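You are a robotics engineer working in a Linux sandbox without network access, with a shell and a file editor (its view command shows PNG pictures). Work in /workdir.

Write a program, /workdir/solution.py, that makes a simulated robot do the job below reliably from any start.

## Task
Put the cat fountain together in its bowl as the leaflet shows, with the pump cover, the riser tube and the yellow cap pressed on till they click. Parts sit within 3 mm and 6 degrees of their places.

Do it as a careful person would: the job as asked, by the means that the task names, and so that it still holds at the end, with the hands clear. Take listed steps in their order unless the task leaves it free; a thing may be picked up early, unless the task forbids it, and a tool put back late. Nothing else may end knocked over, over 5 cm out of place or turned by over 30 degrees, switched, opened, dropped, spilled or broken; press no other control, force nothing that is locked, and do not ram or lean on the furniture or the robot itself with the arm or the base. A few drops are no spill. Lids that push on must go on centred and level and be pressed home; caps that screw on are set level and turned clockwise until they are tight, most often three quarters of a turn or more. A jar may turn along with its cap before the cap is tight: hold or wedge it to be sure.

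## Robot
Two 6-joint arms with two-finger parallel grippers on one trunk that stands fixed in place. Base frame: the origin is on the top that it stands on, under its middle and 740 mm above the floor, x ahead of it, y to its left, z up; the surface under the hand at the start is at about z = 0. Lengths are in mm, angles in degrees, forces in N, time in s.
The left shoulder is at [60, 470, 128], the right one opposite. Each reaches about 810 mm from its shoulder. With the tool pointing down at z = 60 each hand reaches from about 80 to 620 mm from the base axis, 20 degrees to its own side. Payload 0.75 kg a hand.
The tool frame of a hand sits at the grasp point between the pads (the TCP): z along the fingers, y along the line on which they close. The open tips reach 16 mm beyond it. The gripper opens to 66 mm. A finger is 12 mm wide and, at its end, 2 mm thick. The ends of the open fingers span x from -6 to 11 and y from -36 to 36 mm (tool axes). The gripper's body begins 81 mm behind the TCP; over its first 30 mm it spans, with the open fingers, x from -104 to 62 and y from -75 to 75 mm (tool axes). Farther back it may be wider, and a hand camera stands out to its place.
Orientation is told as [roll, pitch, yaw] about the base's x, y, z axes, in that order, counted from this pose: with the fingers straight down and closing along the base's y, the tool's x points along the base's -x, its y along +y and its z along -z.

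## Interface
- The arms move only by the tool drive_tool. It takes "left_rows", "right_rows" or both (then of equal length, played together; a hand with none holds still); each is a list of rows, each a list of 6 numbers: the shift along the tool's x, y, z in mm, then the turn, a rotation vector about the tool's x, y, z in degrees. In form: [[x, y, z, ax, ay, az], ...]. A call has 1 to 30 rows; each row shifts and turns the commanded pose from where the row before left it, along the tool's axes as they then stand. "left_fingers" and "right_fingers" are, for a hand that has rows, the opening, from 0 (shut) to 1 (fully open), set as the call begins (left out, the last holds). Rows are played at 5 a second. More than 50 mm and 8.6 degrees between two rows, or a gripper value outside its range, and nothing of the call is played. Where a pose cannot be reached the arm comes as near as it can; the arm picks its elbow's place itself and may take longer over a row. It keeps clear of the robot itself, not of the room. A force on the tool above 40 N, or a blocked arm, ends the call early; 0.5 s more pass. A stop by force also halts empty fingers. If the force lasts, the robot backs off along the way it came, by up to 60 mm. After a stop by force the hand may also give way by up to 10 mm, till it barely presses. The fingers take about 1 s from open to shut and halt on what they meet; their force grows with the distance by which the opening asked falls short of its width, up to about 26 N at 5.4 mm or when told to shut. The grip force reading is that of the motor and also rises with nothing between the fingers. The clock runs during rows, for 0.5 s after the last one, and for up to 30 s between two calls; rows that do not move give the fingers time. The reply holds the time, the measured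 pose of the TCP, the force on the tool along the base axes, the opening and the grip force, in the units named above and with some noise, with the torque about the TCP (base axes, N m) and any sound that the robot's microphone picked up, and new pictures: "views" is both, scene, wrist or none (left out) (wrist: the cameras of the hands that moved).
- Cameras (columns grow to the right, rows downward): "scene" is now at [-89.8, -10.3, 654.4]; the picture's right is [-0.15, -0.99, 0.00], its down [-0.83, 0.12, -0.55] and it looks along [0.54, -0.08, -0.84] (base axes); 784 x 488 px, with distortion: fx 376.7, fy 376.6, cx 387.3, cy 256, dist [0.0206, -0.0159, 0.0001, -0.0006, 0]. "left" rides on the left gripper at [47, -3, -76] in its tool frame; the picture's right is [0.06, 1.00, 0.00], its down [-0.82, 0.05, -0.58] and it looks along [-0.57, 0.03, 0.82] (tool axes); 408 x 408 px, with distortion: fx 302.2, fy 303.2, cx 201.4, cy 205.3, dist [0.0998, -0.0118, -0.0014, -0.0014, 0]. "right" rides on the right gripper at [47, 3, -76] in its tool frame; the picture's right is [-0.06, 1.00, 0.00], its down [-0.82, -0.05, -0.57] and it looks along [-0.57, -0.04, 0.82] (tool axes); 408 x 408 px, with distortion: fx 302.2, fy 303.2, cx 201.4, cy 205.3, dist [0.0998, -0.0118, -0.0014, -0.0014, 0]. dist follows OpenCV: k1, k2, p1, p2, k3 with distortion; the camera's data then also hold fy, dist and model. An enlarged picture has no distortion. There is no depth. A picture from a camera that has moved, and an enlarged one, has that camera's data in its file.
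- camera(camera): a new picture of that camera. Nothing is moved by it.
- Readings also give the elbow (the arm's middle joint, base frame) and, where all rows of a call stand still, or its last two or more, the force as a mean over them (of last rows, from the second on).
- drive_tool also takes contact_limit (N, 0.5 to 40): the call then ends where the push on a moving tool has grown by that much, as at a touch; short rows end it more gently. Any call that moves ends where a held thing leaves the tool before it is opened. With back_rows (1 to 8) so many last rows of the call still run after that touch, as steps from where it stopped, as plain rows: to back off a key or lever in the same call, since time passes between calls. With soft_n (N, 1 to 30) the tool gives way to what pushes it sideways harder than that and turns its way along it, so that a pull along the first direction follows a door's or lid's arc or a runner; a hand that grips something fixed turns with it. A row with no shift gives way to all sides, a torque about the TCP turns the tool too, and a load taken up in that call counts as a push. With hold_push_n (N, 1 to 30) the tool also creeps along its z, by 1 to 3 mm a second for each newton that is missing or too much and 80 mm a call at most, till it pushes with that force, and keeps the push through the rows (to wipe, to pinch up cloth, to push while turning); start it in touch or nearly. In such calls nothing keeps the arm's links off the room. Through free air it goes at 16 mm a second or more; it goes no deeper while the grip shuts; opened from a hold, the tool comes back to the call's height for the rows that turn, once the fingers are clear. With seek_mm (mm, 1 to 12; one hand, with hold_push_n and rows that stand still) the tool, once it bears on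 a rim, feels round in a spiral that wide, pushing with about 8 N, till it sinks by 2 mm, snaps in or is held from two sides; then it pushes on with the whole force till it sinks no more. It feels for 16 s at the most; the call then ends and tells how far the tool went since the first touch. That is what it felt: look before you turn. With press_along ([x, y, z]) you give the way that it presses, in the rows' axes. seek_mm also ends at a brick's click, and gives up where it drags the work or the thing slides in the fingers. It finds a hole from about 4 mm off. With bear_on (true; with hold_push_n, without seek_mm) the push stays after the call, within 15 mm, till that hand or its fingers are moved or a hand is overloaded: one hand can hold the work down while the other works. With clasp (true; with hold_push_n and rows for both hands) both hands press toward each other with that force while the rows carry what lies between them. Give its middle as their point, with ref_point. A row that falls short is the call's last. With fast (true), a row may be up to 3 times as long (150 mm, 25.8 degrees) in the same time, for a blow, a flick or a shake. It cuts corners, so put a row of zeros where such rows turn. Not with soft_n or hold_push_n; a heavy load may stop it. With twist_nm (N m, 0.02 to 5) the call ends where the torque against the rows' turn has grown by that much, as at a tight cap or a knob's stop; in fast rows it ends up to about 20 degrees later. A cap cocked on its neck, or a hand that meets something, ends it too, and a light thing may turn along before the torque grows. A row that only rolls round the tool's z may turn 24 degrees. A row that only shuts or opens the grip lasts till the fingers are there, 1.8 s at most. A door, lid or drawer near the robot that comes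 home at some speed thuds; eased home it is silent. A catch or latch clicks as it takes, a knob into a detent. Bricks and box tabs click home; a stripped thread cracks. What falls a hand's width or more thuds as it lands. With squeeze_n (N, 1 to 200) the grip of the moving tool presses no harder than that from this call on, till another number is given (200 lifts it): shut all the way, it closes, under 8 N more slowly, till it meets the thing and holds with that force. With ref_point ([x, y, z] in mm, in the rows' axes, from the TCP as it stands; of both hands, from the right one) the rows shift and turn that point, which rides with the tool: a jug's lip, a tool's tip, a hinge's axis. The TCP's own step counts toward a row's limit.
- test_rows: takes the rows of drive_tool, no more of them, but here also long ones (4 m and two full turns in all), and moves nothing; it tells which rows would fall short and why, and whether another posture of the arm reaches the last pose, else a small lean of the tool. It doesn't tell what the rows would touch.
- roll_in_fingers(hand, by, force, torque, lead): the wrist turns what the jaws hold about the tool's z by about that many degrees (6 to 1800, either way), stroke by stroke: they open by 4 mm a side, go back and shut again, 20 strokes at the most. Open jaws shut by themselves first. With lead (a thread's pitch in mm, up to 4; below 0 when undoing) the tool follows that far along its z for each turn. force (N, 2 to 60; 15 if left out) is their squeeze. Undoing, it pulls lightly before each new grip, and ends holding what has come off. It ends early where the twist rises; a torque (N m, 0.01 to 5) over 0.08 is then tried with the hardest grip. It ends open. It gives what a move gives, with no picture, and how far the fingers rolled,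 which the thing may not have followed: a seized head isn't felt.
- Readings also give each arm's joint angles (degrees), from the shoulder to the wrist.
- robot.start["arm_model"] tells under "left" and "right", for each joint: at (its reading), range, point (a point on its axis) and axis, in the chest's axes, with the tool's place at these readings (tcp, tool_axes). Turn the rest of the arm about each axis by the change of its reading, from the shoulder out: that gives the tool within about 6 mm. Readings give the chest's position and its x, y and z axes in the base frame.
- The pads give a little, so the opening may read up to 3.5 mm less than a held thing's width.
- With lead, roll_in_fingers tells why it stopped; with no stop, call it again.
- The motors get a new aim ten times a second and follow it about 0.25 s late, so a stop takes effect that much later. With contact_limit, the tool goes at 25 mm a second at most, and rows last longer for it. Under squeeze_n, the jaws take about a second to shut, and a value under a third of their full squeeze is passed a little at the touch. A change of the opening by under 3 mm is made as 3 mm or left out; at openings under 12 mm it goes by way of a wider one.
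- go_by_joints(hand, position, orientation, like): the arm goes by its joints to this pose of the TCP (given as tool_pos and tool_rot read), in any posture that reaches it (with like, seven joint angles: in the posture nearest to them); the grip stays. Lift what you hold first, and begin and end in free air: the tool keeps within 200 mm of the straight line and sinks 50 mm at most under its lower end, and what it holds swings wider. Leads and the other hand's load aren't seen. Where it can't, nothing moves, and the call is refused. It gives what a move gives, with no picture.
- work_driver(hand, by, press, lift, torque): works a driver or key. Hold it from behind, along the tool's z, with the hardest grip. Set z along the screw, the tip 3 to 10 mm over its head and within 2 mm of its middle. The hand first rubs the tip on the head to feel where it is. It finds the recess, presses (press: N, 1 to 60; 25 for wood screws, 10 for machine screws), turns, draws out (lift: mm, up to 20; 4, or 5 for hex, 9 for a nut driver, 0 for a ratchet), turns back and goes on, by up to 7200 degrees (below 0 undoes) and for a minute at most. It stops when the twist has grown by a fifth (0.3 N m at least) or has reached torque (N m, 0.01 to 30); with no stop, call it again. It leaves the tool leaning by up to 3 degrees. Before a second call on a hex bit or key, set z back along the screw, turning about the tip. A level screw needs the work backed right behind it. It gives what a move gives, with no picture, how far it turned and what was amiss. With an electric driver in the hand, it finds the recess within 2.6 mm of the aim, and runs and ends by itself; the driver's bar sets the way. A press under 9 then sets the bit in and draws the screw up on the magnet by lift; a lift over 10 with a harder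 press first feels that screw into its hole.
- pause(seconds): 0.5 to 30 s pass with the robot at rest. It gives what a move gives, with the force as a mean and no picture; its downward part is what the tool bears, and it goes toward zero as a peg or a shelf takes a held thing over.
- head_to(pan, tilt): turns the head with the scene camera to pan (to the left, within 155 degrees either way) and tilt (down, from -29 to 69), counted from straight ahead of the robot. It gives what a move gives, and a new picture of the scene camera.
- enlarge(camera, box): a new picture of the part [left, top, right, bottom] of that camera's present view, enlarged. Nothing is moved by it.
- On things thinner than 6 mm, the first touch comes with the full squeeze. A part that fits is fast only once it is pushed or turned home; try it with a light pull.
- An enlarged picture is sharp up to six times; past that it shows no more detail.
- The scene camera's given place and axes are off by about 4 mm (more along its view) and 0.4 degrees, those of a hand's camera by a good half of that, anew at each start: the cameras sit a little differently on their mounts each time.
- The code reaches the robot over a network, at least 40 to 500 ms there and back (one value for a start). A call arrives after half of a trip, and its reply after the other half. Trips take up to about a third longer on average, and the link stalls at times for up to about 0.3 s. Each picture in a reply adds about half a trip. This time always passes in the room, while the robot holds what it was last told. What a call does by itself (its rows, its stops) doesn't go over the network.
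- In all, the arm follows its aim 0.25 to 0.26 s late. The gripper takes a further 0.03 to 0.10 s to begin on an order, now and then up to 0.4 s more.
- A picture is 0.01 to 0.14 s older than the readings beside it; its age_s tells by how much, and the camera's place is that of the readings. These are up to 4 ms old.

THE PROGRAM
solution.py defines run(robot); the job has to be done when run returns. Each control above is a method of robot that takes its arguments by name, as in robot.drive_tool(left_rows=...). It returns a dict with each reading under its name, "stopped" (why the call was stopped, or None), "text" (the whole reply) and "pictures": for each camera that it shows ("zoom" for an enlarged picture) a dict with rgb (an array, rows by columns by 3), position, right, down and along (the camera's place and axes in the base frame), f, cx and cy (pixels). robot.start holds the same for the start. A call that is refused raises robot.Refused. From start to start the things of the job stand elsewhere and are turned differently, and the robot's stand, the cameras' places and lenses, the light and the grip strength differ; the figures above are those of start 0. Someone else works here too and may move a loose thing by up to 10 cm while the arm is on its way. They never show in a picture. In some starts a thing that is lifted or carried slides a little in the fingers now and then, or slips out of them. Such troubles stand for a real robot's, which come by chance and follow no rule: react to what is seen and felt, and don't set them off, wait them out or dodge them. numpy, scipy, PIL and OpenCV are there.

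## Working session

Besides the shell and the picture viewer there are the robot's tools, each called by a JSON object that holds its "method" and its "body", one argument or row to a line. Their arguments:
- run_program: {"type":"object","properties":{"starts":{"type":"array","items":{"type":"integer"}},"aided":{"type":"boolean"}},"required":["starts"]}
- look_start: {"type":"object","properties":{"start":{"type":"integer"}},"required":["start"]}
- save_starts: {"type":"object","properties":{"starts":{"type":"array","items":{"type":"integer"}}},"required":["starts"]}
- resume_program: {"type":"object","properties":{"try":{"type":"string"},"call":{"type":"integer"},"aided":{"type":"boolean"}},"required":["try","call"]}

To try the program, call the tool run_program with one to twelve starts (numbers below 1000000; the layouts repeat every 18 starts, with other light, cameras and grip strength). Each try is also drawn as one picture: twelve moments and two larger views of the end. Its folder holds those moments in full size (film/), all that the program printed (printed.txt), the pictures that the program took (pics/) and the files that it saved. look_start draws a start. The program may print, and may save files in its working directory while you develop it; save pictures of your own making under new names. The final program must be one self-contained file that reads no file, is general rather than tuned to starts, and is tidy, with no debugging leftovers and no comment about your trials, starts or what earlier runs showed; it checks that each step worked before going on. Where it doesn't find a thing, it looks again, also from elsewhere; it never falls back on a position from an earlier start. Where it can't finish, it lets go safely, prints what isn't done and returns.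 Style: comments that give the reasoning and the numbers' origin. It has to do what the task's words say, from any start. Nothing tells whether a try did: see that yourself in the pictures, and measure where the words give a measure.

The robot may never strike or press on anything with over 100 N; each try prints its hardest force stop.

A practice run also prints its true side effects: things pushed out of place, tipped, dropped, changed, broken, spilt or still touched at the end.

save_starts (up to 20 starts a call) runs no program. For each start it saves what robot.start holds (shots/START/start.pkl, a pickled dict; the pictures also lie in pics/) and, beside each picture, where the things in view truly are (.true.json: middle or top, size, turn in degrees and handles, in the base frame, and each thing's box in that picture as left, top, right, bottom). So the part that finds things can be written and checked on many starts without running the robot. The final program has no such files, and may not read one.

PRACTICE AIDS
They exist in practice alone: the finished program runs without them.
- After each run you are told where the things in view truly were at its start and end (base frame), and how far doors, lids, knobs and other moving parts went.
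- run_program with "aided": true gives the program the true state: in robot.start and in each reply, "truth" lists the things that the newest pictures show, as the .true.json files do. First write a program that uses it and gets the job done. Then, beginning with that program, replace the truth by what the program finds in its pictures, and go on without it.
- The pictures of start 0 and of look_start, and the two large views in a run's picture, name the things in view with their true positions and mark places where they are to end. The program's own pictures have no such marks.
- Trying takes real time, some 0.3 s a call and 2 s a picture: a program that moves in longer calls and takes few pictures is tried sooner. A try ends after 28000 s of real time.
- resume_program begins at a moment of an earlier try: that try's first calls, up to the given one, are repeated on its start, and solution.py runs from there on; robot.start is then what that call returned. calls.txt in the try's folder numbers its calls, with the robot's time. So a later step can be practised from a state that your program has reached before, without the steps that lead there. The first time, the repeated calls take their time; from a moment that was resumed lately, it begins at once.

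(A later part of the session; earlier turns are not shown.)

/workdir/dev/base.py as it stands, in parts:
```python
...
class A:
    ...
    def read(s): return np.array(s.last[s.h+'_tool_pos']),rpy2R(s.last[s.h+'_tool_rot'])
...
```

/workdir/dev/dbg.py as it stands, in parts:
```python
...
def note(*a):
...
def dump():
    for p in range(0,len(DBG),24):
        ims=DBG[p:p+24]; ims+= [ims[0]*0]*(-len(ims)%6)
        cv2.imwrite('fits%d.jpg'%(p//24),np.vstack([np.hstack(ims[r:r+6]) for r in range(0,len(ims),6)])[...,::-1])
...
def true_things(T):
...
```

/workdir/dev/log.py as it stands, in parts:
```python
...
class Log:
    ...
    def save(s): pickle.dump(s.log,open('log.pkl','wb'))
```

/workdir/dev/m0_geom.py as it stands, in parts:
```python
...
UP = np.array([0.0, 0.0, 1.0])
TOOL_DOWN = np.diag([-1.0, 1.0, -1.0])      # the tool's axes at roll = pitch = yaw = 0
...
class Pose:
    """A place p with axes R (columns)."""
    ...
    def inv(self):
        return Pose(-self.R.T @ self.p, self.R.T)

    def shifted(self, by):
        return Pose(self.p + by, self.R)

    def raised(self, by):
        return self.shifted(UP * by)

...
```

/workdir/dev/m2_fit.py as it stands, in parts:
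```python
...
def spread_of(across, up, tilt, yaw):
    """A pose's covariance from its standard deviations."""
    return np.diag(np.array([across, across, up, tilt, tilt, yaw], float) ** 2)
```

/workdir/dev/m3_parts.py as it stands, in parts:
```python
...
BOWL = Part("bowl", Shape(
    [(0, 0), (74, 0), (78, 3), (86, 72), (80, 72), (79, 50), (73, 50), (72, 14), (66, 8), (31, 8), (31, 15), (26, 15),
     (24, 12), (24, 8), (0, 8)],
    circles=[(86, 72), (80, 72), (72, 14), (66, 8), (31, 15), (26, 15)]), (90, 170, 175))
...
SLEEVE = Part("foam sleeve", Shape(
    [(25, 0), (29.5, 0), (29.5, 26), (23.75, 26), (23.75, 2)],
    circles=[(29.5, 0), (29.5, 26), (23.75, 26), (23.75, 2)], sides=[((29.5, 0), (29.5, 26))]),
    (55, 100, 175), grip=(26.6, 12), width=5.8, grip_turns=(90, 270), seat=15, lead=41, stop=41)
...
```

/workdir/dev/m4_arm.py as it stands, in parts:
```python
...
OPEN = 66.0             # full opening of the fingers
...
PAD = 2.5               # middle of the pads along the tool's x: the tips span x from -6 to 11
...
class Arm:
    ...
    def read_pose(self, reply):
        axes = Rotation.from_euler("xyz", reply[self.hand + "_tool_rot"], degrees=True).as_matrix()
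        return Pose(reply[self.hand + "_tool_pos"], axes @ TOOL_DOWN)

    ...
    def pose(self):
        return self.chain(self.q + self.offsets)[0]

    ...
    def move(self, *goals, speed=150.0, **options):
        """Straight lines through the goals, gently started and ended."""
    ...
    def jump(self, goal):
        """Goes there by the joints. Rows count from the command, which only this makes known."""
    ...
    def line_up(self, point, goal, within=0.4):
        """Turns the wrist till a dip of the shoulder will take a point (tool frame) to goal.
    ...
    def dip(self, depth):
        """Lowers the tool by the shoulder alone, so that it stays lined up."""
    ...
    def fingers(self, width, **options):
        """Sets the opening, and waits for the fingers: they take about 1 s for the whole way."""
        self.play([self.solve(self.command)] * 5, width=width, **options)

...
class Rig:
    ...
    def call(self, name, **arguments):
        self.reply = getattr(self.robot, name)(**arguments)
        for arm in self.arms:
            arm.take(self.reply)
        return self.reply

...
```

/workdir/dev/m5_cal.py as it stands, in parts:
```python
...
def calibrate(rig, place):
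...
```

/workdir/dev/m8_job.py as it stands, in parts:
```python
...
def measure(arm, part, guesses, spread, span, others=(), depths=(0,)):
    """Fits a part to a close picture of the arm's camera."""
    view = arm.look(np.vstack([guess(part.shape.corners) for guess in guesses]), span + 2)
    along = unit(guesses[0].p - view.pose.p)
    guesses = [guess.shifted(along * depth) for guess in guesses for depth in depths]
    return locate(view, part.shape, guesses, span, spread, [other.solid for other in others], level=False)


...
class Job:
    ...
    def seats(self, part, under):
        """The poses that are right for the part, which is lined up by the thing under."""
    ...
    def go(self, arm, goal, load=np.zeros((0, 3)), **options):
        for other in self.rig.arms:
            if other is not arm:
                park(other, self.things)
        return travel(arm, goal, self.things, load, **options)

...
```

```bash
cd /workdir/dev; cat m5_cal.py m6_plan.py
```

```text
# ----------------------------------------------------------------------------
# Calibration
# ----------------------------------------------------------------------------

def adjust(arms, sightings, rough):
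    """Fits joint offsets and camera mounts so that all sightings show one level bowl on the table.

    A sighting is (arm, joint readings, the bowl in the camera's frame). Returns the bowl's place
    and each sighting's miss in mm.
    """
    middle = BOWL.shape.middle
    mounts = {arm: arm.told_mount for arm in arms}

    def misses(x):
        out = []
        for arm, q, seen in sightings:
            own = x[3 + 12 * arms.index(arm):][:12]
            bowl = arm.chain(q + own[:6])[0] @ mounts[arm].nudged(own[6:]) @ seen
            # A sighting is good to about 0.2 mm and 0.1 degrees.
            out.append(np.r_[(bowl(middle) - middle - x[:3]) / 0.2, np.degrees(bowl.R[:2, 2]) / 0.1])
        return np.array(out)

    # What the robot's description allows: some degrees at the joints, some mm at the cameras.
    start = np.r_[rough, np.zeros(12 * len(arms))]
    allowed = np.r_[6, 6, 0.3, np.tile([2, 1, 1, 3, 3, 3, 3, 2, 4, 0.3, 0.3, 0.3], len(arms))]
    x = least_squares(lambda x: np.r_[misses(x).ravel(), (x - start) / allowed], start, loss="soft_l1", x_scale=allowed).x
    for k, arm in enumerate(arms):
        arm.offsets, arm.mount_error = x[3 + 12 * k:9 + 12 * k], x[9 + 12 * k:15 + 12 * k]
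    return x[:3], 0.2 * np.linalg.norm(misses(x)[:, :3], axis=1)


def sight_bowl(arm, view, place, sure):
    """The bowl near place, in a picture of a hand whose pose is as yet unsure by some degrees."""
    along = unit(place - view.pose.p)
    tilts, depths = ((0,), (-4, 0, 4)) if sure else ((-5, -2.5, 0, 2.5, 5), (-12, -6, 0, 6, 12))
    middle = BOWL.shape.middle
    guesses = [Pose(place + middle + along * d, turn([a, b, 0])) @ Pose(-middle) for a in tilts for b in tilts for d in depths]
    return locate(view, BOWL.shape, guesses, 15 if sure else 35, spread_of(10, 10, 3, 0.1), level=False, tries=6)


# Lean, sideways lean, roll and distance from the bowl for the calibration's pictures: the leans
# tell the camera's height on the hand, the rolls its place across, the distances the elbow's offset.
CALIBRATION_VIEWS = [(5, 0, 0, 230), (20, 10, 25, 190), (0, 10, 70, 210), (-8, 0, 30, 170),
                     (22, -8, 0, 260), (0, -10, -70, 210), (18, -10, -35, 180), (-8, 0, 0, 180)]


def calibration_pose(arm, place, lean, sideways, roll, distance):
    for more in range(0, 40, 3):
        axes = turn(unit((place - arm.shoulder) * [1, 1, 0]) * sideways) @ arm.facing(place, lean + more, roll)
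        camera = Pose(R=axes) @ arm.mount
        pose = Pose(place + UP * 40 - camera.p - camera.R[:, 2] * distance, axes)
        pose.p[2] = max(pose.p[2], 135.0)
        if arm.ease(pose) > 3:
            return pose
    return None


def calibrate(rig, place):
    sightings = []
    for arm in rig.arms:
        for spec in CALIBRATION_VIEWS:
            pose = calibration_pose(arm, place, *spec)
            if pose is None:
                continue
            view = arm.view(arm.move(pose, views="wrist")["pictures"][arm.hand])
            fit = sight_bowl(arm, view, place, arm.calibrated)
            if fit.share > 0.55:
                sightings.append((arm, view.joints, view.pose.inv() @ fit.pose))
                place, misses = adjust(rig.arms, sightings, place)
                arm.calibrated = sum(s[0] is arm for s in sightings) >= 4
        arm.move(Pose(arm.shoulder + [240, 0, 110], TOOL_DOWN), speed=200)
    note("cal", place, round(misses.max(), 1), len(misses), *[a.offsets for a in rig.arms])
    return place


# ----------------------------------------------------------------------------
# Planning
# ----------------------------------------------------------------------------

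class Thing:
    """A part and where it is."""

    def __init__(self, part, pose):
        self.part, self.pose = part, pose

    @property
    def solid(self):
        return self.part.shape, self.pose


class Relief:
    """A map of how high things reach over the table, each grown sideways by 8 mm."""
    CELL, CORNER = 4.0, np.array([-300.0, -900.0])

    def __init__(self, things):
        self.heights = np.zeros((300, 450), np.float32)
        # The robot's trunk with its foot, and the arms' bases.
        for x, y, radius, top in ((0, 0, 50, 12), (0, 0, 28, 700), (60, 470, 92, 60), (60, -470, 92, 60)):
            self.cover(ring(radius) + [x, y, 0], top)
        for thing in things:
            pose = thing.pose
            if thing.part is BOWL:
                for a, b in zip(ring(83), np.roll(ring(83), 1, 0)):
                    self.cover(pose([a * 0.96, b * 0.96, b * 1.04, a * 1.04]), BOWL.shape.height)
                self.cover(pose(ring(80)), 15)
            elif thing.part is LEAFLET:
                for x in range(0, 190, 10):
                    self.cover(pose([(x, -210, 0), (x, 210, 0), (x + 10, 210, 0), (x + 10, -210, 0)]), min(1.73 * (x + 10), 265))
            elif thing.part is HOLDER:
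                self.cover(pose(HOLDER.shape.corners), 12)
                self.cover(pose(ring(5)), 28)
            else:
                corners = pose(thing.part.shape.corners)
                self.cover(corners, corners[:, 2].max())
        self.heights = cv2.dilate(self.heights, cv2.getStructuringElement(cv2.MORPH_ELLIPSE, (5, 5)))

    def cells(self, points):
        return np.clip(np.round((points[..., :2] - self.CORNER) / self.CELL).astype(np.int32), 0, np.array(self.heights.shape) - 1)

    def cover(self, points, top):
        layer = np.zeros_like(self.heights)
        cv2.fillConvexPoly(layer, cv2.convexHull(self.cells(points)[:, ::-1].astype(np.int32)), float(top))
        np.maximum(self.heights, layer, out=self.heights)

    def under(self, points):
        i, j = np.moveaxis(self.cells(points), -1, 0)
        return self.heights[i, j]

    def clearance(self, points):
        return float((points[:, 2] - self.under(points)).min())


def ring(radius):
    a = np.radians(np.arange(0, 360, 15))
    return radius * np.column_stack([np.cos(a), np.sin(a), 0 * a])


def finger_points(width):
    return np.array([(x, side * (width / 2 + y), z) for side in (-1, 1)
                     for xs, y, z in (((-6, 11), 2, TIP), ((-9, 16), 11, -12)) for x in xs])


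def hand_points(width):
    """Points on the hand above the fingers' ends: their roots, the camera, the body and the wrist."""
    roots = [(x, side * (width / 2 + 22), -48) for x in (-14, 10, 34) for side in (-1, 1)]
    camera = [(x, y, -60) for x in (33, 62) for y in (-20, 0, 20)]
    body = [(x, y, -81) for x in np.linspace(-104, 62, 9) for y in np.linspace(-75, 75, 8)]
    wrist = [(x, y, z) for x in (-60, 60) for y in (-40, 0, 40) for z in (-140, -200)]
    return np.array(roots + camera + body + wrist)


def underside(shape):
    """Points over a part's underside, close enough that the riser cannot pass between them."""
    hull = cv2.convexHull(shape.corners[:, :2].astype(np.float32))
    grid = np.arange(-80.0, 81.0, 16.0)
    return np.vstack([shape.corners] + [(x, y, 0) for x in grid for y in grid if cv2.pointPolygonTest(hull, (x, y), False) > 0])


def travel(arm, goal, things, load=np.zeros((0, 3)), **options):
    """Takes the hand and its load (points in the tool's frame) to goal, over or round the things."""
    if not arm.command_known:
        arm.move(arm.pose.raised(30), speed=60)
        arm.jump(arm.pose)
    relief = Relief(things)
    points = np.vstack([hand_points(arm.width), finger_points(arm.width), load])
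    start = arm.pose
    ends = np.array([arm.solve(start), arm.solve(goal)])
    outs = np.array([start.p, goal.p]) - arm.shoulder
    polar = np.array([(norm(out[:2]), heading(out), out[2]) for out in outs])
    shares = np.linspace(0, 1, int(max(norm(goal.p - start.p) / 14, np.abs(ends[1] - ends[0]).max() / 5)) + 3)
    routes = []
    # The hand swings round its shoulder; drawn in or pushed out on the way it may get by lower.
    for bulge in (0, -60, 60, -120, -200):
        poses = []
        for share in shares:
            radius, azimuth, height = polar[0] + (polar[1] - polar[0]) * share
            place = arm.shoulder + yawed(azimuth) @ [radius + bulge * np.sin(np.pi * share), 0, height]
            poses.append(Pose(place, arm.chain(ends[0] + (ends[1] - ends[0]) * share)[0].R))
        needs = np.array([max(0.0, 12.0 - relief.clearance(pose(points))) for pose in poses])
        # The hand is up two poses (about 25 mm) ahead of each obstacle, and climbs 20 mm a pose.
        apart = np.abs(np.arange(len(poses))[:, None] - np.arange(len(poses)))
        lifts = np.maximum((needs - 20.0 * np.maximum(apart - 2, 0)).max(1), 0.0)
        poses = [pose.raised(lift) for pose, lift in zip(poses, lifts)]
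        routes.append((lifts.max() + 0.3 * abs(bulge) + 100.0 * max(0.0, -min(arm.ease(pose) for pose in poses)), poses, lifts))
        if routes[-1][0] < 18:
            break
    _, poses, lifts = min(routes, key=lambda route: route[0])
    if lifts[0] > 3:
        arm.move(poses[0], speed=100)
    if lifts[-1] > 3:
        arm.move(*poses[1:])
        return arm.move(goal, speed=80, **options)
    return arm.move(*poses[1:], **options)


def park(arm, things):
    """Takes the hand in front of its shoulder, out of the scene camera's way."""
    home = Pose(arm.shoulder + [240, 0, 110], TOOL_DOWN)
    if norm(arm.pose.p - home.p) > 15:
        travel(arm, home, things)


class Plan:
    """A transfer: arm takes the part at source with its tool at grasp (part's frame), and sets it at goal."""

    def __init__(self, cost, arm, grasp, source, goal):
        self.cost, self.arm, self.grasp, self.source, self.goal = cost, arm, grasp, source, goal


def awkwardness(arm, tool, rise, relief, points):
    """How ill a pose of the tool suits the arm, which also has to reach rise mm above it."""
    above = tool.raised(rise)
    if arm.ease(above) < 1 or arm.ease(tool) < 1:
        return np.inf
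    room = relief.clearance(tool(points))
    if room < 3:
        return np.inf
    q = arm.solve(tool)
    # A nearly straight elbow steers badly; a rolled wrist only costs time.
    return 0.5 * max(0.0, 55 - arm.solve(above)[2]) + 0.6 * max(0.0, 15 - room) + 0.15 * abs(q[3]) + 0.04 * abs(q[5])


def transfers(arms, thing, goals, rise, others):
    """The ways to bring thing to any of the goals, coming down on it from rise mm above; the best first."""
    part, relief = thing.part, Relief(others)
    points = hand_points(part.width + 12)
    # The fingers' ends may be close to the table, but not to other things.
    with_fingers = np.vstack([hand_points(opening(part)), finger_points(opening(part)) - [0, 0, 12]])
    plans = []
    for lean in (0, 5, -5, 10, -10, 15, -15, 20, -20, 25, -25, 30, 35, 40):
        if len(plans) > 40 and 0.5 * abs(lean) > min(plan.cost for plan in plans) + 8:
            break
        for arm in arms:
            if max(norm((pose.p - arm.shoulder)[:2]) for pose in (thing.pose, goals[0])) > 650 + 3.5 * abs(lean):
                continue
            for angle in part.grip_turns:
                grasp = part.grasp(angle, lean)
                last, goal = min(((awkwardness(arm, goal @ grasp, rise, relief, points), goal) for goal in goals), key=lambda c: c[0])
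                if last < np.inf:
                    for source in part.alike(thing.pose):
                        first = awkwardness(arm, source @ grasp, 70, relief, with_fingers)
                        if first < np.inf:
                            plans.append(Plan(0.5 * abs(lean) + 0.05 * abs(wrap(angle, 90)) + 0.5 * first + last, arm, grasp, source, goal))
    return sorted(plans, key=lambda plan: plan.cost)


def opening(part):
    return min(part.width + 22, OPEN)


def allowed(plan):
    """Asks the robot about picks near its trunk or the arm's base."""
    arm, tool = plan.arm, plan.source @ plan.grasp
    if norm(tool.p[:2]) > 230 and norm((tool.p - arm.shoulder)[:2]) > 230:
        return True
    out = unit((tool.p - arm.shoulder) * [1, 1, 0])
    before = Pose(arm.shoulder + 260 * out + UP * 80, tool.R)
    # Each pose is tried 4 mm to the worse, for the survey is not exact.
    worse = -4 * (unit(tool.p * [1, 1, 0]) if norm(tool.p[:2]) < 230 else out)
    return arm.admits(before, tool.raised(60).shifted(worse), tool.shifted(worse))
```

```bash
cd /workdir/dev; cat m8_job.py e8.py dbg.py log.py lib.py util.py mk.sh tplan.py
```

```text
# ----------------------------------------------------------------------------
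# The job
# ----------------------------------------------------------------------------

# The leaflet's order, and for each part the one in the fountain by which it is lined up.
STEPS = [(PUMP, BOWL), (IMPELLER, PUMP), (COVER, PUMP), (SLEEVE, COVER), (RISER, COVER), (CARRIER, RISER),
         (CARTRIDGE, CARRIER), (CARTRIDGE, CARRIER), (DISH, RISER), (FLOWER, RISER), (CAP, RISER)]


def measure(arm, part, guesses, spread, span, others=(), depths=(0,)):
    """Fits a part to a close picture of the arm's camera."""
    view = arm.look(np.vstack([guess(part.shape.corners) for guess in guesses]), span + 2)
    along = unit(guesses[0].p - view.pose.p)
    guesses = [guess.shifted(along * depth) for guess in guesses for depth in depths]
    return locate(view, part.shape, guesses, span, spread, [other.solid for other in others], level=False)


def turned(pose, angles):
    return [pose @ Pose(R=yawed(angle)) for angle in angles]


class Job:
    def __init__(self, robot):
        self.rig = Rig(robot)
        self.loose = []         # things on the table
        self.built = []         # the bowl, and the parts that are in it

    @property
    def things(self):
        return self.loose + self.built

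    def last(self, part):
        return [thing for thing in self.built if thing.part is part][-1]

    def seats(self, part, under):
        """The poses that are right for the part, which is lined up by the thing under."""
        place = np.r_[under.pose([0, 0, under.part.shape.height])[:2], under.pose.p[2] + part.seat - under.part.seat]
        if part is CARTRIDGE:
            # Half a millimetre out from the rib leaves it the same play all round.
            sides = [Pose(place, yawed(under.pose.yaw + angle)) @ Pose([0.6, 0, 0]) for angle in (90, 270)]
            taken = [thing.pose.yaw for thing in self.built if thing.part is CARTRIDGE]
            return [side for side in sides if all(abs(wrap(side.yaw - yaw)) > 90 for yaw in taken)]
        if part in (DISH, FLOWER):
            # As on the leaflet, the slots are in line with the rib and the petals with the slots.
            yaw = self.last(CARRIER if part is DISH else DISH).pose.yaw
            return turned(Pose(place), yaw + np.arange(0, 360, 30))
        return turned(Pose(place), range(0, 360, 15))

    def plan(self, thing, goals, rise):
        others = [other for other in self.things if other is not thing]
        return next(filter(allowed, transfers(self.rig.arms, thing, goals, rise, others)[:60]), None)

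    def go(self, arm, goal, load=np.zeros((0, 3)), **options):
        for other in self.rig.arms:
            if other is not arm:
                park(other, self.things)
        return travel(arm, goal, self.things, load, **options)

    def sight(self, plan, part, under):
        """Measures the thing under the part's seat, from where the hand will be with the part."""
        arm = plan.arm
        self.go(arm, (plan.goal @ plan.grasp).raised(part.lead - part.seat + 20), width=OPEN)
        others = [thing for thing in self.built if thing is not under]
        fit = measure(arm, under.part, turned(under.pose, (0, -1.5, 1.5) if under.part.period else (0,)),
                      spread_of(3, 2, 0.7, 2), 5, others, depths=(-2.5, 0, 2.5))
        note("sight", under.part.name, fit, under.pose)
        if fit.share < 0.35:
            raise Trouble(f"the {under.part.name} is not where it was")
        under.pose = fit.pose
        return min(self.seats(part, under), key=lambda seat: abs(wrap(seat.yaw - plan.goal.yaw)))

    def pick(self, plan, thing):
        """Takes the thing and lifts it; returns its pose in the tool's frame."""
        arm, part, pose = plan.arm, thing.part, plan.source
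        clear = part.shape.height - part.grip[1] + 12
        self.go(arm, (pose @ plan.grasp).raised(clear + 35), width=OPEN)
        for span, height in ((14, clear), (4, 0)):
            angles = (0,) if not part.period else (0, -3, 3, -6, 6) if height else (0,)
            fit = measure(arm, part, turned(pose, angles), spread_of(5, 4, 0.7, 4), span, depths=(-4, 0, 4) if height else (0,))
            note("pick", part.name, fit, pose)
            if fit.share < 0.35:
                self.loose.remove(thing)
                raise Trouble(f"the {part.name} is not where it was")
            pose = thing.pose = fit.pose.upright()
            tool = pose @ plan.grasp
            if height:
                arm.move(tool.raised(height), speed=80, width=opening(part))
        arm.move(tool.raised(4), speed=40)
        arm.line_up(np.zeros(3), tool.p, within=0.8)
        arm.dip(arm.pose.p[2] - tool.p[2])
        note("at grip", arm.pose.minus(tool))
        self.loose.remove(thing)
        arm.fingers(0)
        note("width", arm.width, part.width)
        if abs(arm.width + 1 - part.width) > 4:
            raise Trouble(f"the fingers missed the {part.name}")
        held = arm.pose.inv() @ pose
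        arm.move(arm.pose.raised(25), speed=50)
        return self.hold(arm, part, held)

    def hold(self, arm, part, held):
        """Measures how the part sits in the fingers now: it may have slid down in them."""
        pose = arm.pose @ held
        fit = measure(arm, part, [pose.shifted(-UP * slide) for slide in (0, 3, 6, -3)], spread_of(2, 3, 2, 2), 3)
        note("hold", part.name, fit, pose)
        if fit.share < 0.3:
            raise Trouble(f"the {part.name} does not sit in the fingers")
        return arm.pose.inv() @ fit.pose

    def insert(self, arm, part, held, seat):
        lead = part.lead - part.seat
        self.go(arm, (seat @ held.inv()).raised(lead + 20), held(underside(part.shape)))
        held = self.hold(arm, part, held)
        tool = seat @ held.inv()
        arm.move(tool.raised(lead + 5), speed=30)
        miss = arm.line_up(held([part.grip[0] if part is CARTRIDGE else 0, 0, 0]), seat([part.grip[0] if part is CARTRIDGE else 0, 0, lead]))
        above = (arm.pose @ held).p[2] - seat.p[2] - lead
        arm.dip(above + min(3, lead))
        note("lined up", round(miss, 2), round(above, 1), (arm.pose @ held).minus(seat.raised(lead)))
        tips = tool(finger_points(part.width))[:, 2].min() - (seat.p[2] - part.seat)
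        short = max(0.0, part.stop + 1 - tips)
        arm.move(tool.raised(short - (0 if short else 2)), speed=25)
        note("down", round(short, 1), (arm.pose @ held).minus(seat), arm.force)
        held = self.hold(arm, part, held)
        note("down", (arm.pose @ held).minus(seat))
        if part.clicks:
            for force in (10, 17, 24, 30):
                reply = arm.press(arm.pose(held.p), force)
                note("press", force, reply[arm.hand + "_mean force"], (arm.pose @ held).minus(seat), sound(reply))
                if sound(reply):
                    break
        arm.fingers(min(part.width + 10, OPEN))
        arm.move(arm.pose.raised(35), speed=50)
        arm.fingers(OPEN)
        fit = measure(arm, part, [seat.raised(up) for up in (0, 3, 6)], spread_of(2, 3, 2, 3), 3, self.built)
        note("check", part.name, fit, seat)
        self.built.append(Thing(part, fit.pose))

    def add(self, part, under):
        seats = self.seats(part, self.last(under))
        rise = max(part.lead + 20, 130 if self.built[-1].part not in (BOWL, PUMP, IMPELLER, COVER, SLEEVE) else 87) - part.seat
        options = [(self.plan(thing, seats, rise), thing) for thing in self.loose if thing.part is part]
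        plan, thing = max(options, key=lambda option: option[0].cost if option[0] else -1)
        if plan is None:
            raise Trouble(f"no plan for the {part.name}")
        note("PLAN", part.name, plan.arm.hand, round(plan.cost), round(180 - plan.grasp.tilt), plan.arm.solve(plan.source @ plan.grasp).round(), plan.arm.solve(plan.goal @ plan.grasp).round())
        seat = self.sight(plan, part, self.last(under))
        held = self.pick(plan, thing)
        self.insert(plan.arm, part, held, seat)


def sound(reply):
    return [line for line in reply["text"].split("\n") if "sound" in line or "click" in line or "heard" in line]


def run(robot):
    robot=ROBOT[0]=Log(robot)
    try:
        job=Job(robot); rig=job.rig
        for a in rig.arms: a.jump(Pose(a.shoulder+[240,0,110],TOOL_DOWN))
        T=true_things(rig.call('head_to',pan=0,tilt=55)['truth'])
        job.built=[t for t in T if t.part is BOWL]; job.loose=[t for t in T if t.part is not BOWL]
        job.built[0].pose=Pose(calibrate(rig,job.built[0].pose.p+[3,-3,0]))
        for part,under in STEPS: job.add(part,under)
        for a in rig.arms: park(a,job.things)
    except Trouble as t: print('TROUBLE',t)
    finally: robot.save(); dump()
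DBG=[]; ROBOT=[None]
_locate=locate
def locate(view,shape,guesses,span,spread,others=(),**kw):
    f=_locate(view,shape,guesses,span,spread,others,**kw); LAST[:]=[view,shape,f,others]; return f
LAST=[]
def note(*a):
    out=[]
    for k,x in enumerate(a):
        if isinstance(x,Fit):
            ref=a[k+1] if k+1<len(a) and isinstance(a[k+1],Pose) else x.pose
            out.append('%.2f/%d'%(x.share,x.count)+' d'+str(np.round(x.pose.minus(ref),1)))
            if LAST:
                view,shape,f,others=LAST; im=view.rgb.copy(); im[view.hidden>0]=im[view.hidden>0]*0.7+[0,0,60]
                for u in view.project(x.pose(visible_edges(view,shape,x.pose,others,7.)[0])): cv2.circle(im,tuple(np.round(u*16).astype(int)),18,(255,0,0),-1,cv2.LINE_AA,4)
                im=cv2.resize(im,(300,300),interpolation=cv2.INTER_AREA); t='%d %s %.2f'%(ROBOT[0].n,a[0],x.share)
                cv2.putText(im,t,(3,14),0,0.5,(255,255,255),3); cv2.putText(im,t,(3,14),0,0.5,(200,0,0),1); DBG.append(im)
        elif isinstance(x,Pose): pass
        elif isinstance(x,np.ndarray): out.append(str(np.round(x,1)))
        else: out.append(str(x))
    print(ROBOT[0].n,' '.join(' '.join(out).split()))
def dump():
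    for p in range(0,len(DBG),24):
        ims=DBG[p:p+24]; ims+= [ims[0]*0]*(-len(ims)%6)
        cv2.imwrite('fits%d.jpg'%(p//24),np.vstack([np.hstack(ims[r:r+6]) for r in range(0,len(ims),6)])[...,::-1])
NAMES={'fountain bowl':BOWL,'fountain pump':PUMP,'impeller':IMPELLER,'foam sleeve':SLEEVE,'filter carrier':CARRIER,'filter cartridge':CARTRIDGE,'drinking dish':DISH,'fountain flower':FLOWER,'pump cover':COVER,'riser tube':RISER,'bubbler cap':CAP,'drying holder':HOLDER,'leaflet':LEAFLET}
def true_things(T):
    out=[]
    for t in T:
        p=NAMES[t['name']]; c=np.array([*t['centre'][:2],t['foot_top_z'][0]]); pose=Pose(c,yawed(t['yaw']))
        if p is CARTRIDGE: pose=pose@Pose(R=yawed(90))@Pose([-38.2,0,0])
        if p is HOLDER: pose=pose@Pose([-26,0,0])
        if p is LEAFLET: pose=pose@Pose(R=yawed(90))@Pose([-96.5,0,0])
        out.append(Thing(p,pose))
    return out
import pickle
np.set_printoptions(suppress=True,precision=2,linewidth=200)
class Log:
    def __init__(s,robot):
        s.robot=robot; s.start=robot.start; s.Refused=robot.Refused; s.log=[('start',{},s.strip(robot.start))]; s.n=0
    def strip(s,r):
        r=dict(r); r['pictures']={k:{a:b for a,b in p.items() if a!='rgb'} for k,p in r.get('pictures',{}).items()}; return r
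    def __getattr__(s,name):
        def f(**kw):
            s.n+=1
            try: r=getattr(s.robot,name)(**kw)
            except s.Refused as e:
                s.log.append((name,kw,{'refused':str(e)})); raise
            s.log.append((name,kw,s.strip(r))); return r
        return f
    def save(s): pickle.dump(s.log,open('log.pkl','wb'))
import glob
for _f in sorted(glob.glob('/workdir/dev/m[0-9]_*.py')): exec(compile(open(_f).read(),_f,'exec'))
from util import *
def overlay(view,items,size=408,crop=True,gamma=False):
    """items: (shape,pose[,others])"""
    P=[view.project(it[1](visible_edges(view,it[0],it[1],it[2] if len(it)>2 else (),6*1.0)[0])) for it in items]
    al=np.concatenate(P)
    lo,hi=(np.maximum(al.min(0)-20,0),np.minimum(al.max(0)+20,view.size)) if crop and len(al) else (np.zeros(2),view.size)
    k=size/(hi-lo).max(); im=view.rgb.copy()
    if gamma: im=(255*(im/255.)**.6).astype(np.uint8)
    im[view.hidden>0]=im[view.hidden>0]*0.7+[0,0,60]
    im=cv2.warpAffine(im,np.array([[k,0,-k*lo[0]],[0,k,-k*lo[1]]]),(size,size),flags=cv2.INTER_CUBIC)
    for uv,c in zip(P,[(255,0,0),(0,255,0),(255,0,255),(0,0,255)]*5):
        for u in (uv-lo)*k: cv2.circle(im,tuple(np.round(u*16).astype(int)),16,c,-1,cv2.LINE_AA,4)
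    return im
def grid(ims,out='/workdir/pics/a.png',cols=4,labels=None):
    h=max(i.shape[0] for i in ims); w=max(i.shape[1] for i in ims); W=np.zeros((h*((len(ims)+cols-1)//cols),w*min(cols,len(ims)),3),np.uint8)
    for n,i in enumerate(ims):
        i=np.ascontiguousarray(i)
        if labels: cv2.putText(i,str(labels[n]),(3,14),0,0.45,(255,255,255),3); cv2.putText(i,str(labels[n]),(3,14),0,0.45,(200,0,0),1)
        W[(n//cols)*h:(n//cols)*h+i.shape[0],(n%cols)*w:(n%cols)*w+i.shape[1]]=i
    Image.fromarray(W).save(out)
class FakeRobot:
    def __init__(s,start): s.start=start
def rig_of(log,cal=None):
    st=dict(log[0][2]); st['pictures']={c:loadpic(p['file']) for c,p in st['pictures'].items()}
    rig=Rig(FakeRobot(st))
    for n,kw,r in log[1:]:
        if 'left_tool_pos' in r and any(h in r['pictures'] for h in ('left','right')):
            for a in rig.arms: a.take(r)
    if cal is not None:
        for a,(o,m) in zip(rig.arms,cal): a.offsets=np.array(o); a.mount_error=np.array(m); a.calibrated=True
    return rig
CAL0=[([-1.67,-0.1,-0.01,2.22,2.31,-0.69],[-0.3,-0.7,-0.18,-0.49,-0.25,0.01]),([-0.71,-0.12,-0.01,2.42,0.11,-3.13],[-0.48,-0.75,-0.6,-0.01,0.14,0.04])]
import glob,json,os,pickle,numpy as np
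from PIL import Image
np.set_printoptions(suppress=True,precision=2,linewidth=200)
def loadpic(f):
    p=json.load(open(f[:-4]+'.json')); p['rgb']=np.array(Image.open(f).convert('RGB')); return p
def rundir(n): return glob.glob(f'/workdir/runs/{n:03d}_*')[0]
def pic(n,k,cam='*'): return loadpic(glob.glob(rundir(n)+f'/pics/{k:03d}_{cam}.png')[0])
def truth(s): 
    return json.load(open(f'/workdir/shots/{s%18}/pics/000_scene.true.json'))['things']
def loadlog(d):
    """log entries with their pictures' file names attached (matched by order)"""
    if not d.startswith('/'): d='/workdir/runs/'+d
    log=pickle.load(open(d+'/log.pkl','rb'))
    files={}
    for f in sorted(glob.glob(d+'/pics/*.png'),key=lambda f:int(os.path.basename(f).split('_')[0])): files.setdefault(os.path.basename(f)[:-4].split('_')[1],[]).append(f)
    for n,kw,r in log:
        for c,P in r.get('pictures',{}).items():
            P['file']=files[c].pop(0) if files.get(c) else None
    return log
#!/bin/bash
cd /workdir/dev; cat m[0-9]_*.py log.py dbg.py "$@" > ../solution.py; python3 -m py_compile ../solution.py
from lib import *
exec(open('dbg.py').read())
import time
log=loadlog('009_start0'); rig=rig_of(log,CAL0); import lib; lib.allowed=lambda p:True
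for s in range(18):
    job=Job.__new__(Job); job.rig=rig; T=true_things(truth(s))
    job.built=[t for t in T if t.part is BOWL]; job.loose=[t for t in T if t.part is not BOWL]; row=[]; t0=time.time()
    for part,under in STEPS:
        seats=job.seats(part,job.last(under)); rise = max(part.lead + 20, 130 if job.built[-1].part not in (BOWL, PUMP, IMPELLER, COVER, SLEEVE) else 87) - part.seat
        opts=[(job.plan(t,seats,rise),t) for t in job.loose if t.part is part]
        plan,t=max(opts,key=lambda o:o[0].cost if o[0] else -1)
        row.append('   ----  ' if plan is None else '%s%3d c%-3d'%(plan.arm.hand[0],round(180-plan.grasp.tilt),plan.cost))
        job.loose.remove(t); job.built.append(Thing(part,plan.goal if plan else seats[0]))
    print('%2d'%s,' '.join(row),round(time.time()-t0))
```

View /workdir/runs/012_start0/fits0.jpg

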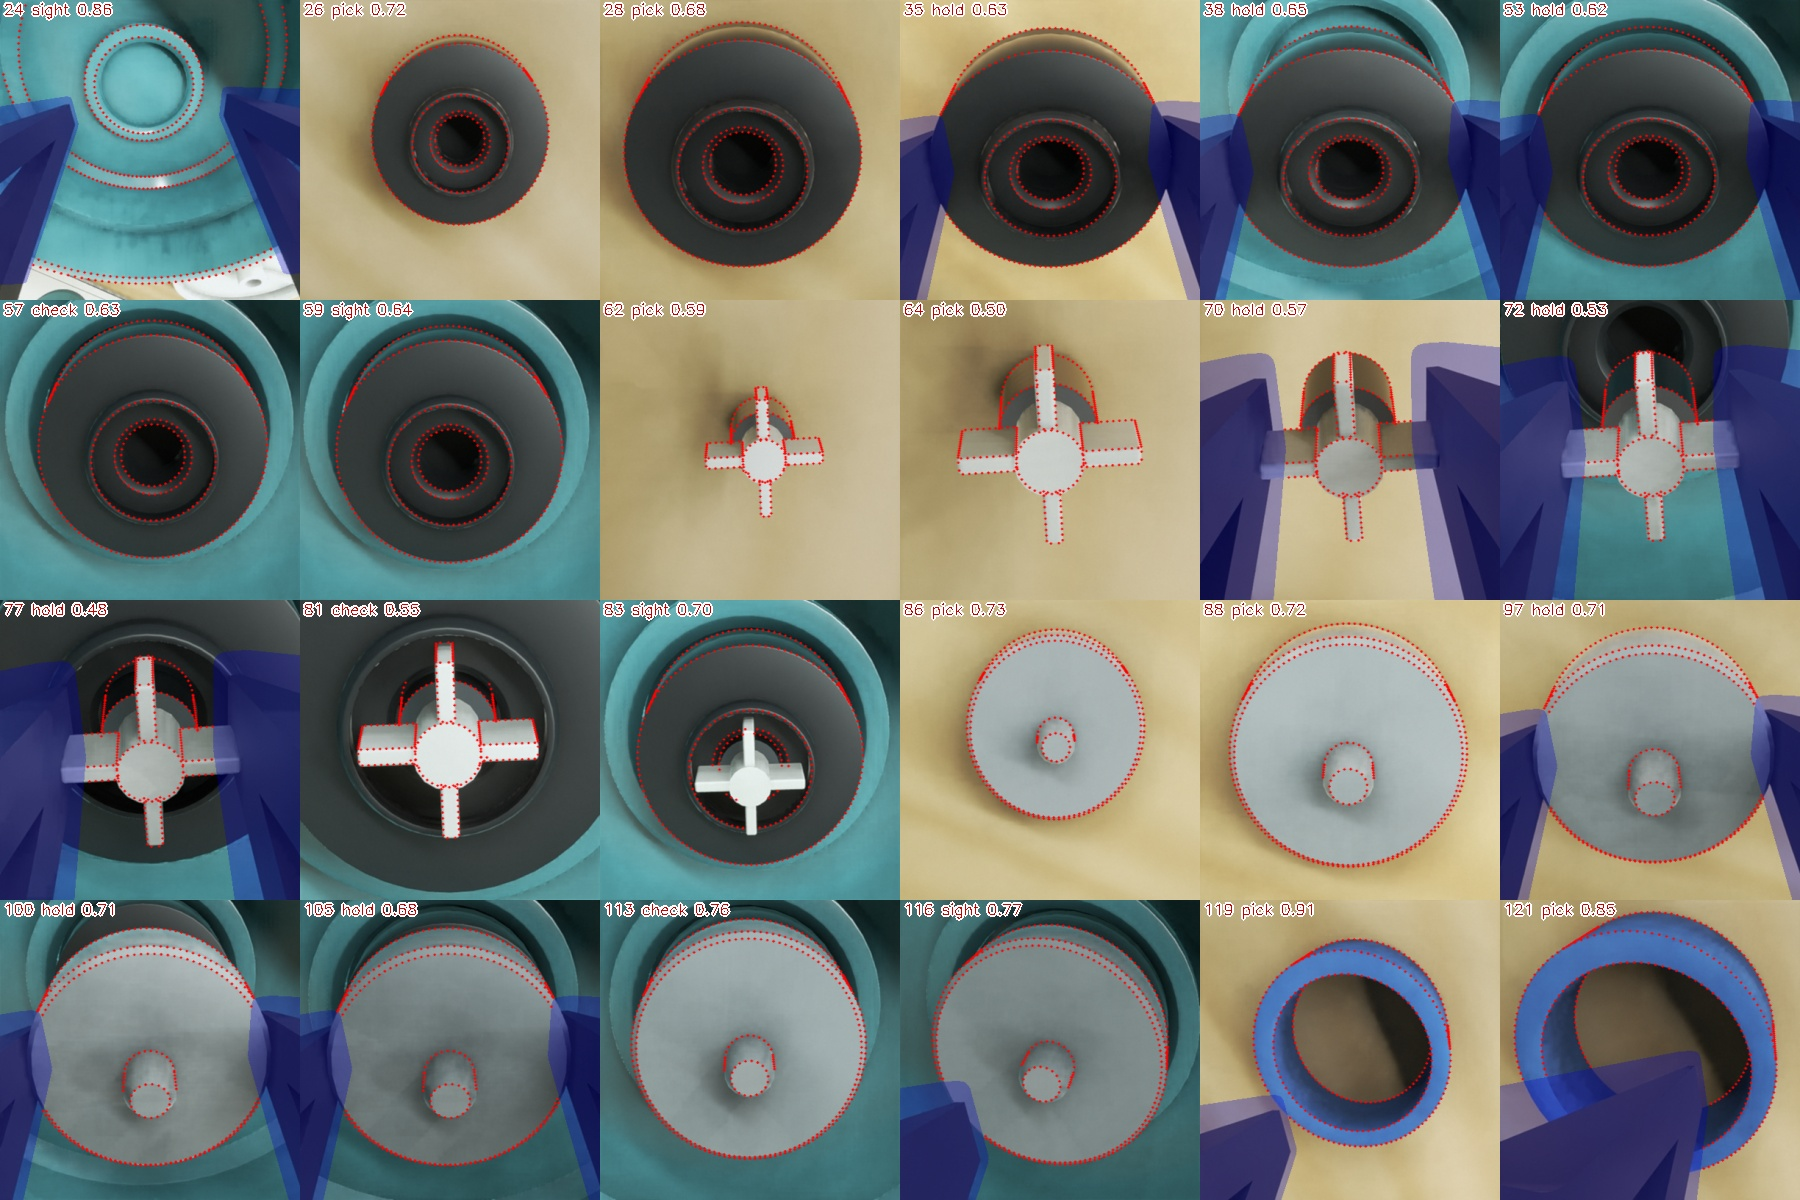

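View /workdir/start0/pics/000_scene.png

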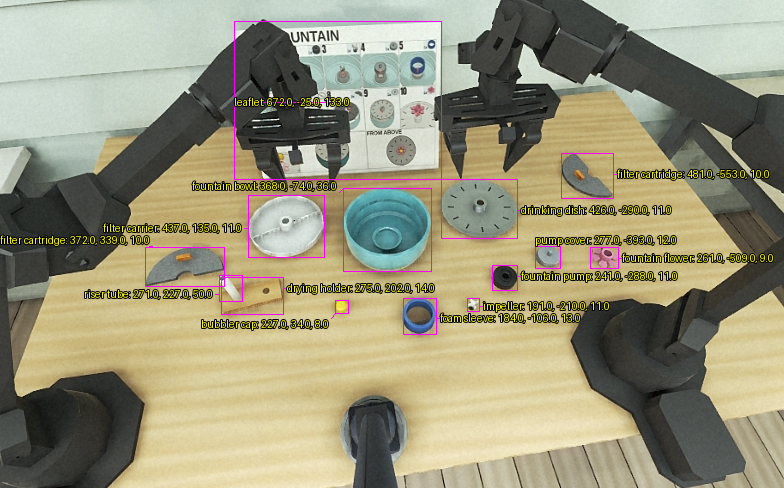

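```bash
cd /workdir; ls runs/012_start0 runs/012_start0/pics | head -60; tail -n 12 runs/012_start0/printed.txt; cp $(ls runs/012_start0/pics/*zoom.png | tail -1) pics/a.png
```

```text
runs/012_start0:
calls.txt
film
film.png
fits0.jpg
fits1.jpg
log.pkl
pics
printed.txt
solution.py

runs/012_start0/pics:
000_left.json
000_left.png
000_right.json
000_right.png
000_scene.json
000_scene.png
003_scene.json
003_scene.png
004_right.json
004_right.png
005_right.json
005_right.png
007_right.json
007_right.png
008_right.json
008_right.png
010_right.json
010_right.png
011_right.json
011_right.png
013_right.json
013_right.png
014_right.json
014_right.png
017_left.json
017_left.png
019_left.json
019_left.png
020_left.json
020_left.png
022_left.json
022_left.png
023_left.json
023_left.png
025_left.json
025_left.png
027_left.json
027_left.png
028_left.json
028_left.png
035_zoom.json
035_zoom.png
038_zoom.json
038_zoom.png
040_zoom.json
040_zoom.png
049_zoom.json
049_zoom.png
105 down [ 0.6 0.5 1.6 0.1 0. -0.1]
107 press 10 [0.07, 0.28, 11.42] [-0.2 -0.1 1.7 -0. 0.2 -0.1] []
109 press 17 [1.5, 2.96, 18.78] [ 0. -0.6 0.5 -0.2 0.1 -0.1] ['heard: snap']
113 check pump cover 0.76/450 d[-0.3 -0.4 0.9 0. 0. -0.4]
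114 PLAN foam sleeve right 0 0 [ 75. 16. 109. 0. 55. 2.] [55. 34. 76. 0. 70. -5.]
116 sight pump cover 0.77/427 d[ 0. 0.2 -0.6 0. 0.1 -1. ]
119 pick foam sleeve 0.91/412 d[-1.3 1.1 -0.8 -0. -0. -3.6]
121 pick foam sleeve 0.85/358 d[ 0.2 0. 0. -0. 0. 0.1]
124 at grip [0.6 1.1 1.8 0.5 0. 0. ]
125 width 2.9 5.8
127 hold foam sleeve 0.11/177 d[ 3.8 -0.1 -0.4 -1.6 -2.6 0. ]
TROUBLE the foam sleeve does not sit in the fingers
```

View /workdir/pics/a.png

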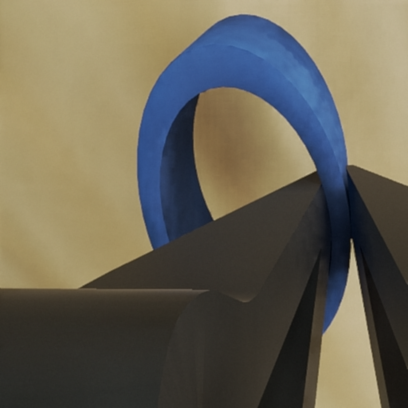

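```bash
cd /workdir/dev; cat > e9.py <<'EOF'


def run(robot):
    robot=ROBOT[0]=Log(robot)
    try:
        job=Job(robot); rig=job.rig
        for a in rig.arms: a.jump(Pose(a.shoulder+[240,0,110],TOOL_DOWN))
        T=true_things(rig.call('head_to',pan=0,tilt=55)['truth'])
        job.built=[t for t in T if t.part is BOWL]; job.loose=[t for t in T if t.part is not BOWL]
        job.built[0].pose=Pose(calibrate(rig,job.built[0].pose.p+[3,-3,0]))
        thing=[t for t in job.loose if t.part is SLEEVE][0]; part=SLEEVE
        plan=job.plan(thing,job.seats(SLEEVE,job.built[0]),70); arm=plan.arm; pose=plan.source
        job.go(arm,(pose@plan.grasp).raised(60),width=OPEN)
        for mode in ('w5','s2','s4','s8','w4','a57','as1','as3'):
            grasp=plan.grasp if mode[0]!='a' else Pose([0,0,plan.grasp.p[2]],plan.grasp.R)@Pose([-PAD,0,0])
            arm.fingers(OPEN,squeeze_n=200)
            for span in (10,3):
                fit=measure(arm,part,[pose],spread_of(5,4,.7,4),span,depths=(-4,0,4)); pose=Pose(fit.pose.p,pose.R); tool=pose@grasp
                if span==10: arm.move(tool.raised(26),speed=80,width=28 if mode[0]!='a' else OPEN)
            arm.move(tool.raised(4),speed=40); arm.line_up(np.zeros(3),tool.p,within=.5); arm.dip(arm.pose.p[2]-tool.p[2])
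            if mode[0]=='w': arm.fingers(float(mode[1:]))
            elif mode[0]=='s': arm.fingers(0,squeeze_n=float(mode[1:])); arm.fingers(None)
            elif mode=='a57': arm.fingers(57)
            else: arm.fingers(0,squeeze_n=float(mode[2:])); arm.fingers(None)
            w=arm.width; held=arm.pose.inv()@pose
            arm.move(arm.pose.raised(25),speed=50)
            fit=measure(arm,part,[(arm.pose@held).shifted(-UP*s) for s in (0,3,6,-3)],spread_of(2,3,2,2),3)
            note(mode,w,arm.width,rig.reply[arm.hand+'_gripper_force'],fit,arm.pose@held)
            arm.move(tool,speed=40); arm.fingers(28 if mode[0]!='a' else OPEN); arm.move(tool.raised(60),speed=60)
    except Trouble as t: print('TROUBLE',t)
    finally: robot.save(); dump()
EOF
./mk.sh e9.py
```

```text
(no output)
```

{"method": "run_program", "body": {
  "starts": [0],
  "aided": true
}}

```text
start 0: the program ran to its end; ended at 110 s after 33 calls; force stops 0; side effects: cf sleeve is still touched; picture: runs/013_start0/film.png
truly, at the start (base frame, mm): fountain bowl middle [368.0, -74.0, 36.0], turned -87.0 degrees; fountain pump middle [241.0, -288.0, 11.0], turned -16.0 degrees; impeller middle [191.0, -210.0, 11.0], turned 10.0 degrees; foam sleeve middle [184.0, -106.0, 13.0], turned -62.0 degrees; filter carrier middle [437.0, 135.0, 11.0], turned 111.0 degrees; filter cartridge middle [481.0, -553.0, 10.0], turned 11.0 degrees; filter cartridge middle [372.0, 339.0, 10.0], turned -84.0 degrees; drinking dish middle [426.0, -290.0, 11.0], turned -99.0 degrees; fountain flower middle [261.0, -509.0, 9.0], turned -154.0 degrees; pump cover middle [277.0, -393.0, 12.0], turned 56.0 degrees; riser tube middle [271.0, 227.0, 50.0], turned -82.0 degrees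; bubbler cap middle [227.0, 34.0, 8.0], turned 86.0 degrees; drying holder middle [275.0, 202.0, 14.0], turned -82.0 degrees; leaflet middle [672.0, -25.0, 133.0], turned -94.0 degrees
truly, at the end (base frame, mm): fountain bowl middle [368.0, -74.0, 36.0], turned -87.0 degrees; fountain pump middle [241.0, -288.0, 11.0], turned -16.0 degrees; impeller middle [191.0, -210.0, 11.0], turned 10.0 degrees; foam sleeve middle [183.0, -107.0, 13.0], turned -65.0 degrees; filter carrier middle [437.0, 135.0, 11.0], turned 111.0 degrees; filter cartridge middle [481.0, -553.0, 10.0], turned 11.0 degrees; filter cartridge middle [372.0, 339.0, 10.0], turned -84.0 degrees; drinking dish middle [426.0, -290.0, 11.0], turned -99.0 degrees; fountain flower middle [261.0, -509.0, 9.0], turned -154.0 degrees; pump cover middle [277.0, -393.0, 12.0], turned 56.0 degrees; riser tube middle [271.0, 227.0, 50.0], turned -82.0 degrees; bubbler cap middle [227.0, 34.0, 8.0], turned 86.0 degrees; drying holder middle [275.0, 202.0, 14.0], turned -82.0 degrees
21 cal [366.9 -76.2 -0.6] 0.6 16 [-1.6 -0.1 -0. 2.2 2.3 -0.8] [-0.7 -0.2 -0.1 2.5 0.3 -3.1]
TROUBLE the right arm was stopped: stopped in row 3 (right hand): the held thing left the tool; the commanded pose is now the measured one
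```

```bash
cd /workdir/dev; python3 - <<'EOF'
s=open('e9.py').read()
s=s.replace("""            arm.move(arm.pose.raised(25),speed=50)
""","""            try: arm.move(arm.pose.raised(25),speed=50)
            except Trouble as t: print(mode,t); arm.command=arm.read_pose(rig.reply)
""").replace("('w5','s2','s4','s8','w4','a57','as1','as3')","('s2','s4','s8','w4','w3','a57','as1','as3')")
open('e9.py','w').write(s)
EOF
./mk.sh e9.py
```

```text
(no output)
```

{"method": "run_program", "body": {
  "starts": [0],
  "aided": true
}}

```text
start 0: the program ran to its end; ended at 182 s after 76 calls; force stops 0; side effects: cf sleeve is still touched; picture: runs/014_start0/film.png
truly, at the start (base frame, mm): fountain bowl middle [368.0, -74.0, 36.0], turned -87.0 degrees; fountain pump middle [241.0, -288.0, 11.0], turned -16.0 degrees; impeller middle [191.0, -210.0, 11.0], turned 10.0 degrees; foam sleeve middle [184.0, -106.0, 13.0], turned -62.0 degrees; filter carrier middle [437.0, 135.0, 11.0], turned 111.0 degrees; filter cartridge middle [481.0, -553.0, 10.0], turned 11.0 degrees; filter cartridge middle [372.0, 339.0, 10.0], turned -84.0 degrees; drinking dish middle [426.0, -290.0, 11.0], turned -99.0 degrees; fountain flower middle [261.0, -509.0, 9.0], turned -154.0 degrees; pump cover middle [277.0, -393.0, 12.0], turned 56.0 degrees; riser tube middle [271.0, 227.0, 50.0], turned -82.0 degrees; bubbler cap middle [227.0, 34.0, 8.0], turned 86.0 degrees; drying holder middle [275.0, 202.0, 14.0], turned -82.0 degrees; leaflet middle [672.0, -25.0, 133.0], turned -94.0 degrees
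truly, at the end (base frame, mm): fountain bowl middle [368.0, -74.0, 36.0], turned -87.0 degrees; fountain pump middle [241.0, -288.0, 11.0], turned -16.0 degrees; impeller middle [191.0, -210.0, 11.0], turned 10.0 degrees; foam sleeve middle [183.0, -108.0, 13.0], turned -69.0 degrees; filter carrier middle [437.0, 135.0, 11.0], turned 111.0 degrees; filter cartridge middle [481.0, -553.0, 10.0], turned 11.0 degrees; filter cartridge middle [372.0, 339.0, 10.0], turned -84.0 degrees; drinking dish middle [426.0, -290.0, 11.0], turned -99.0 degrees; fountain flower middle [261.0, -509.0, 9.0], turned -154.0 degrees; pump cover middle [277.0, -393.0, 12.0], turned 56.0 degrees; riser tube middle [271.0, 227.0, 50.0], turned -82.0 degrees; bubbler cap middle [227.0, 34.0, 8.0], turned 86.0 degrees; drying holder middle [275.0, 202.0, 14.0], turned -82.0 degrees
21 cal [367.5 -76.5 -0.2] 0.6 16 [-1.7 -0.1 -0.1 2.2 2.4 -0.8] [-0.8 -0.1 -0.1 2.4 0.2 -3.2]
38 s2 5.3 5.2 2.4 0.25/218 d[ 0.5 1.2 -6.9 -0.4 0.9 -0. ]
51 s4 4.5 4.5 3.4 0.20/216 d[ 0. -2.2 -6.7 -2.1 -0.9 -0. ]
65 s8 4.2 3.9 6.8 0.17/219 d[ 0.4 -1.1 -10.8 -1. 0.9 0. ]
TROUBLE the right arm was stopped: stopped in row 5 (right hand): the held thing left the tool; the commanded pose is now the measured one
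```

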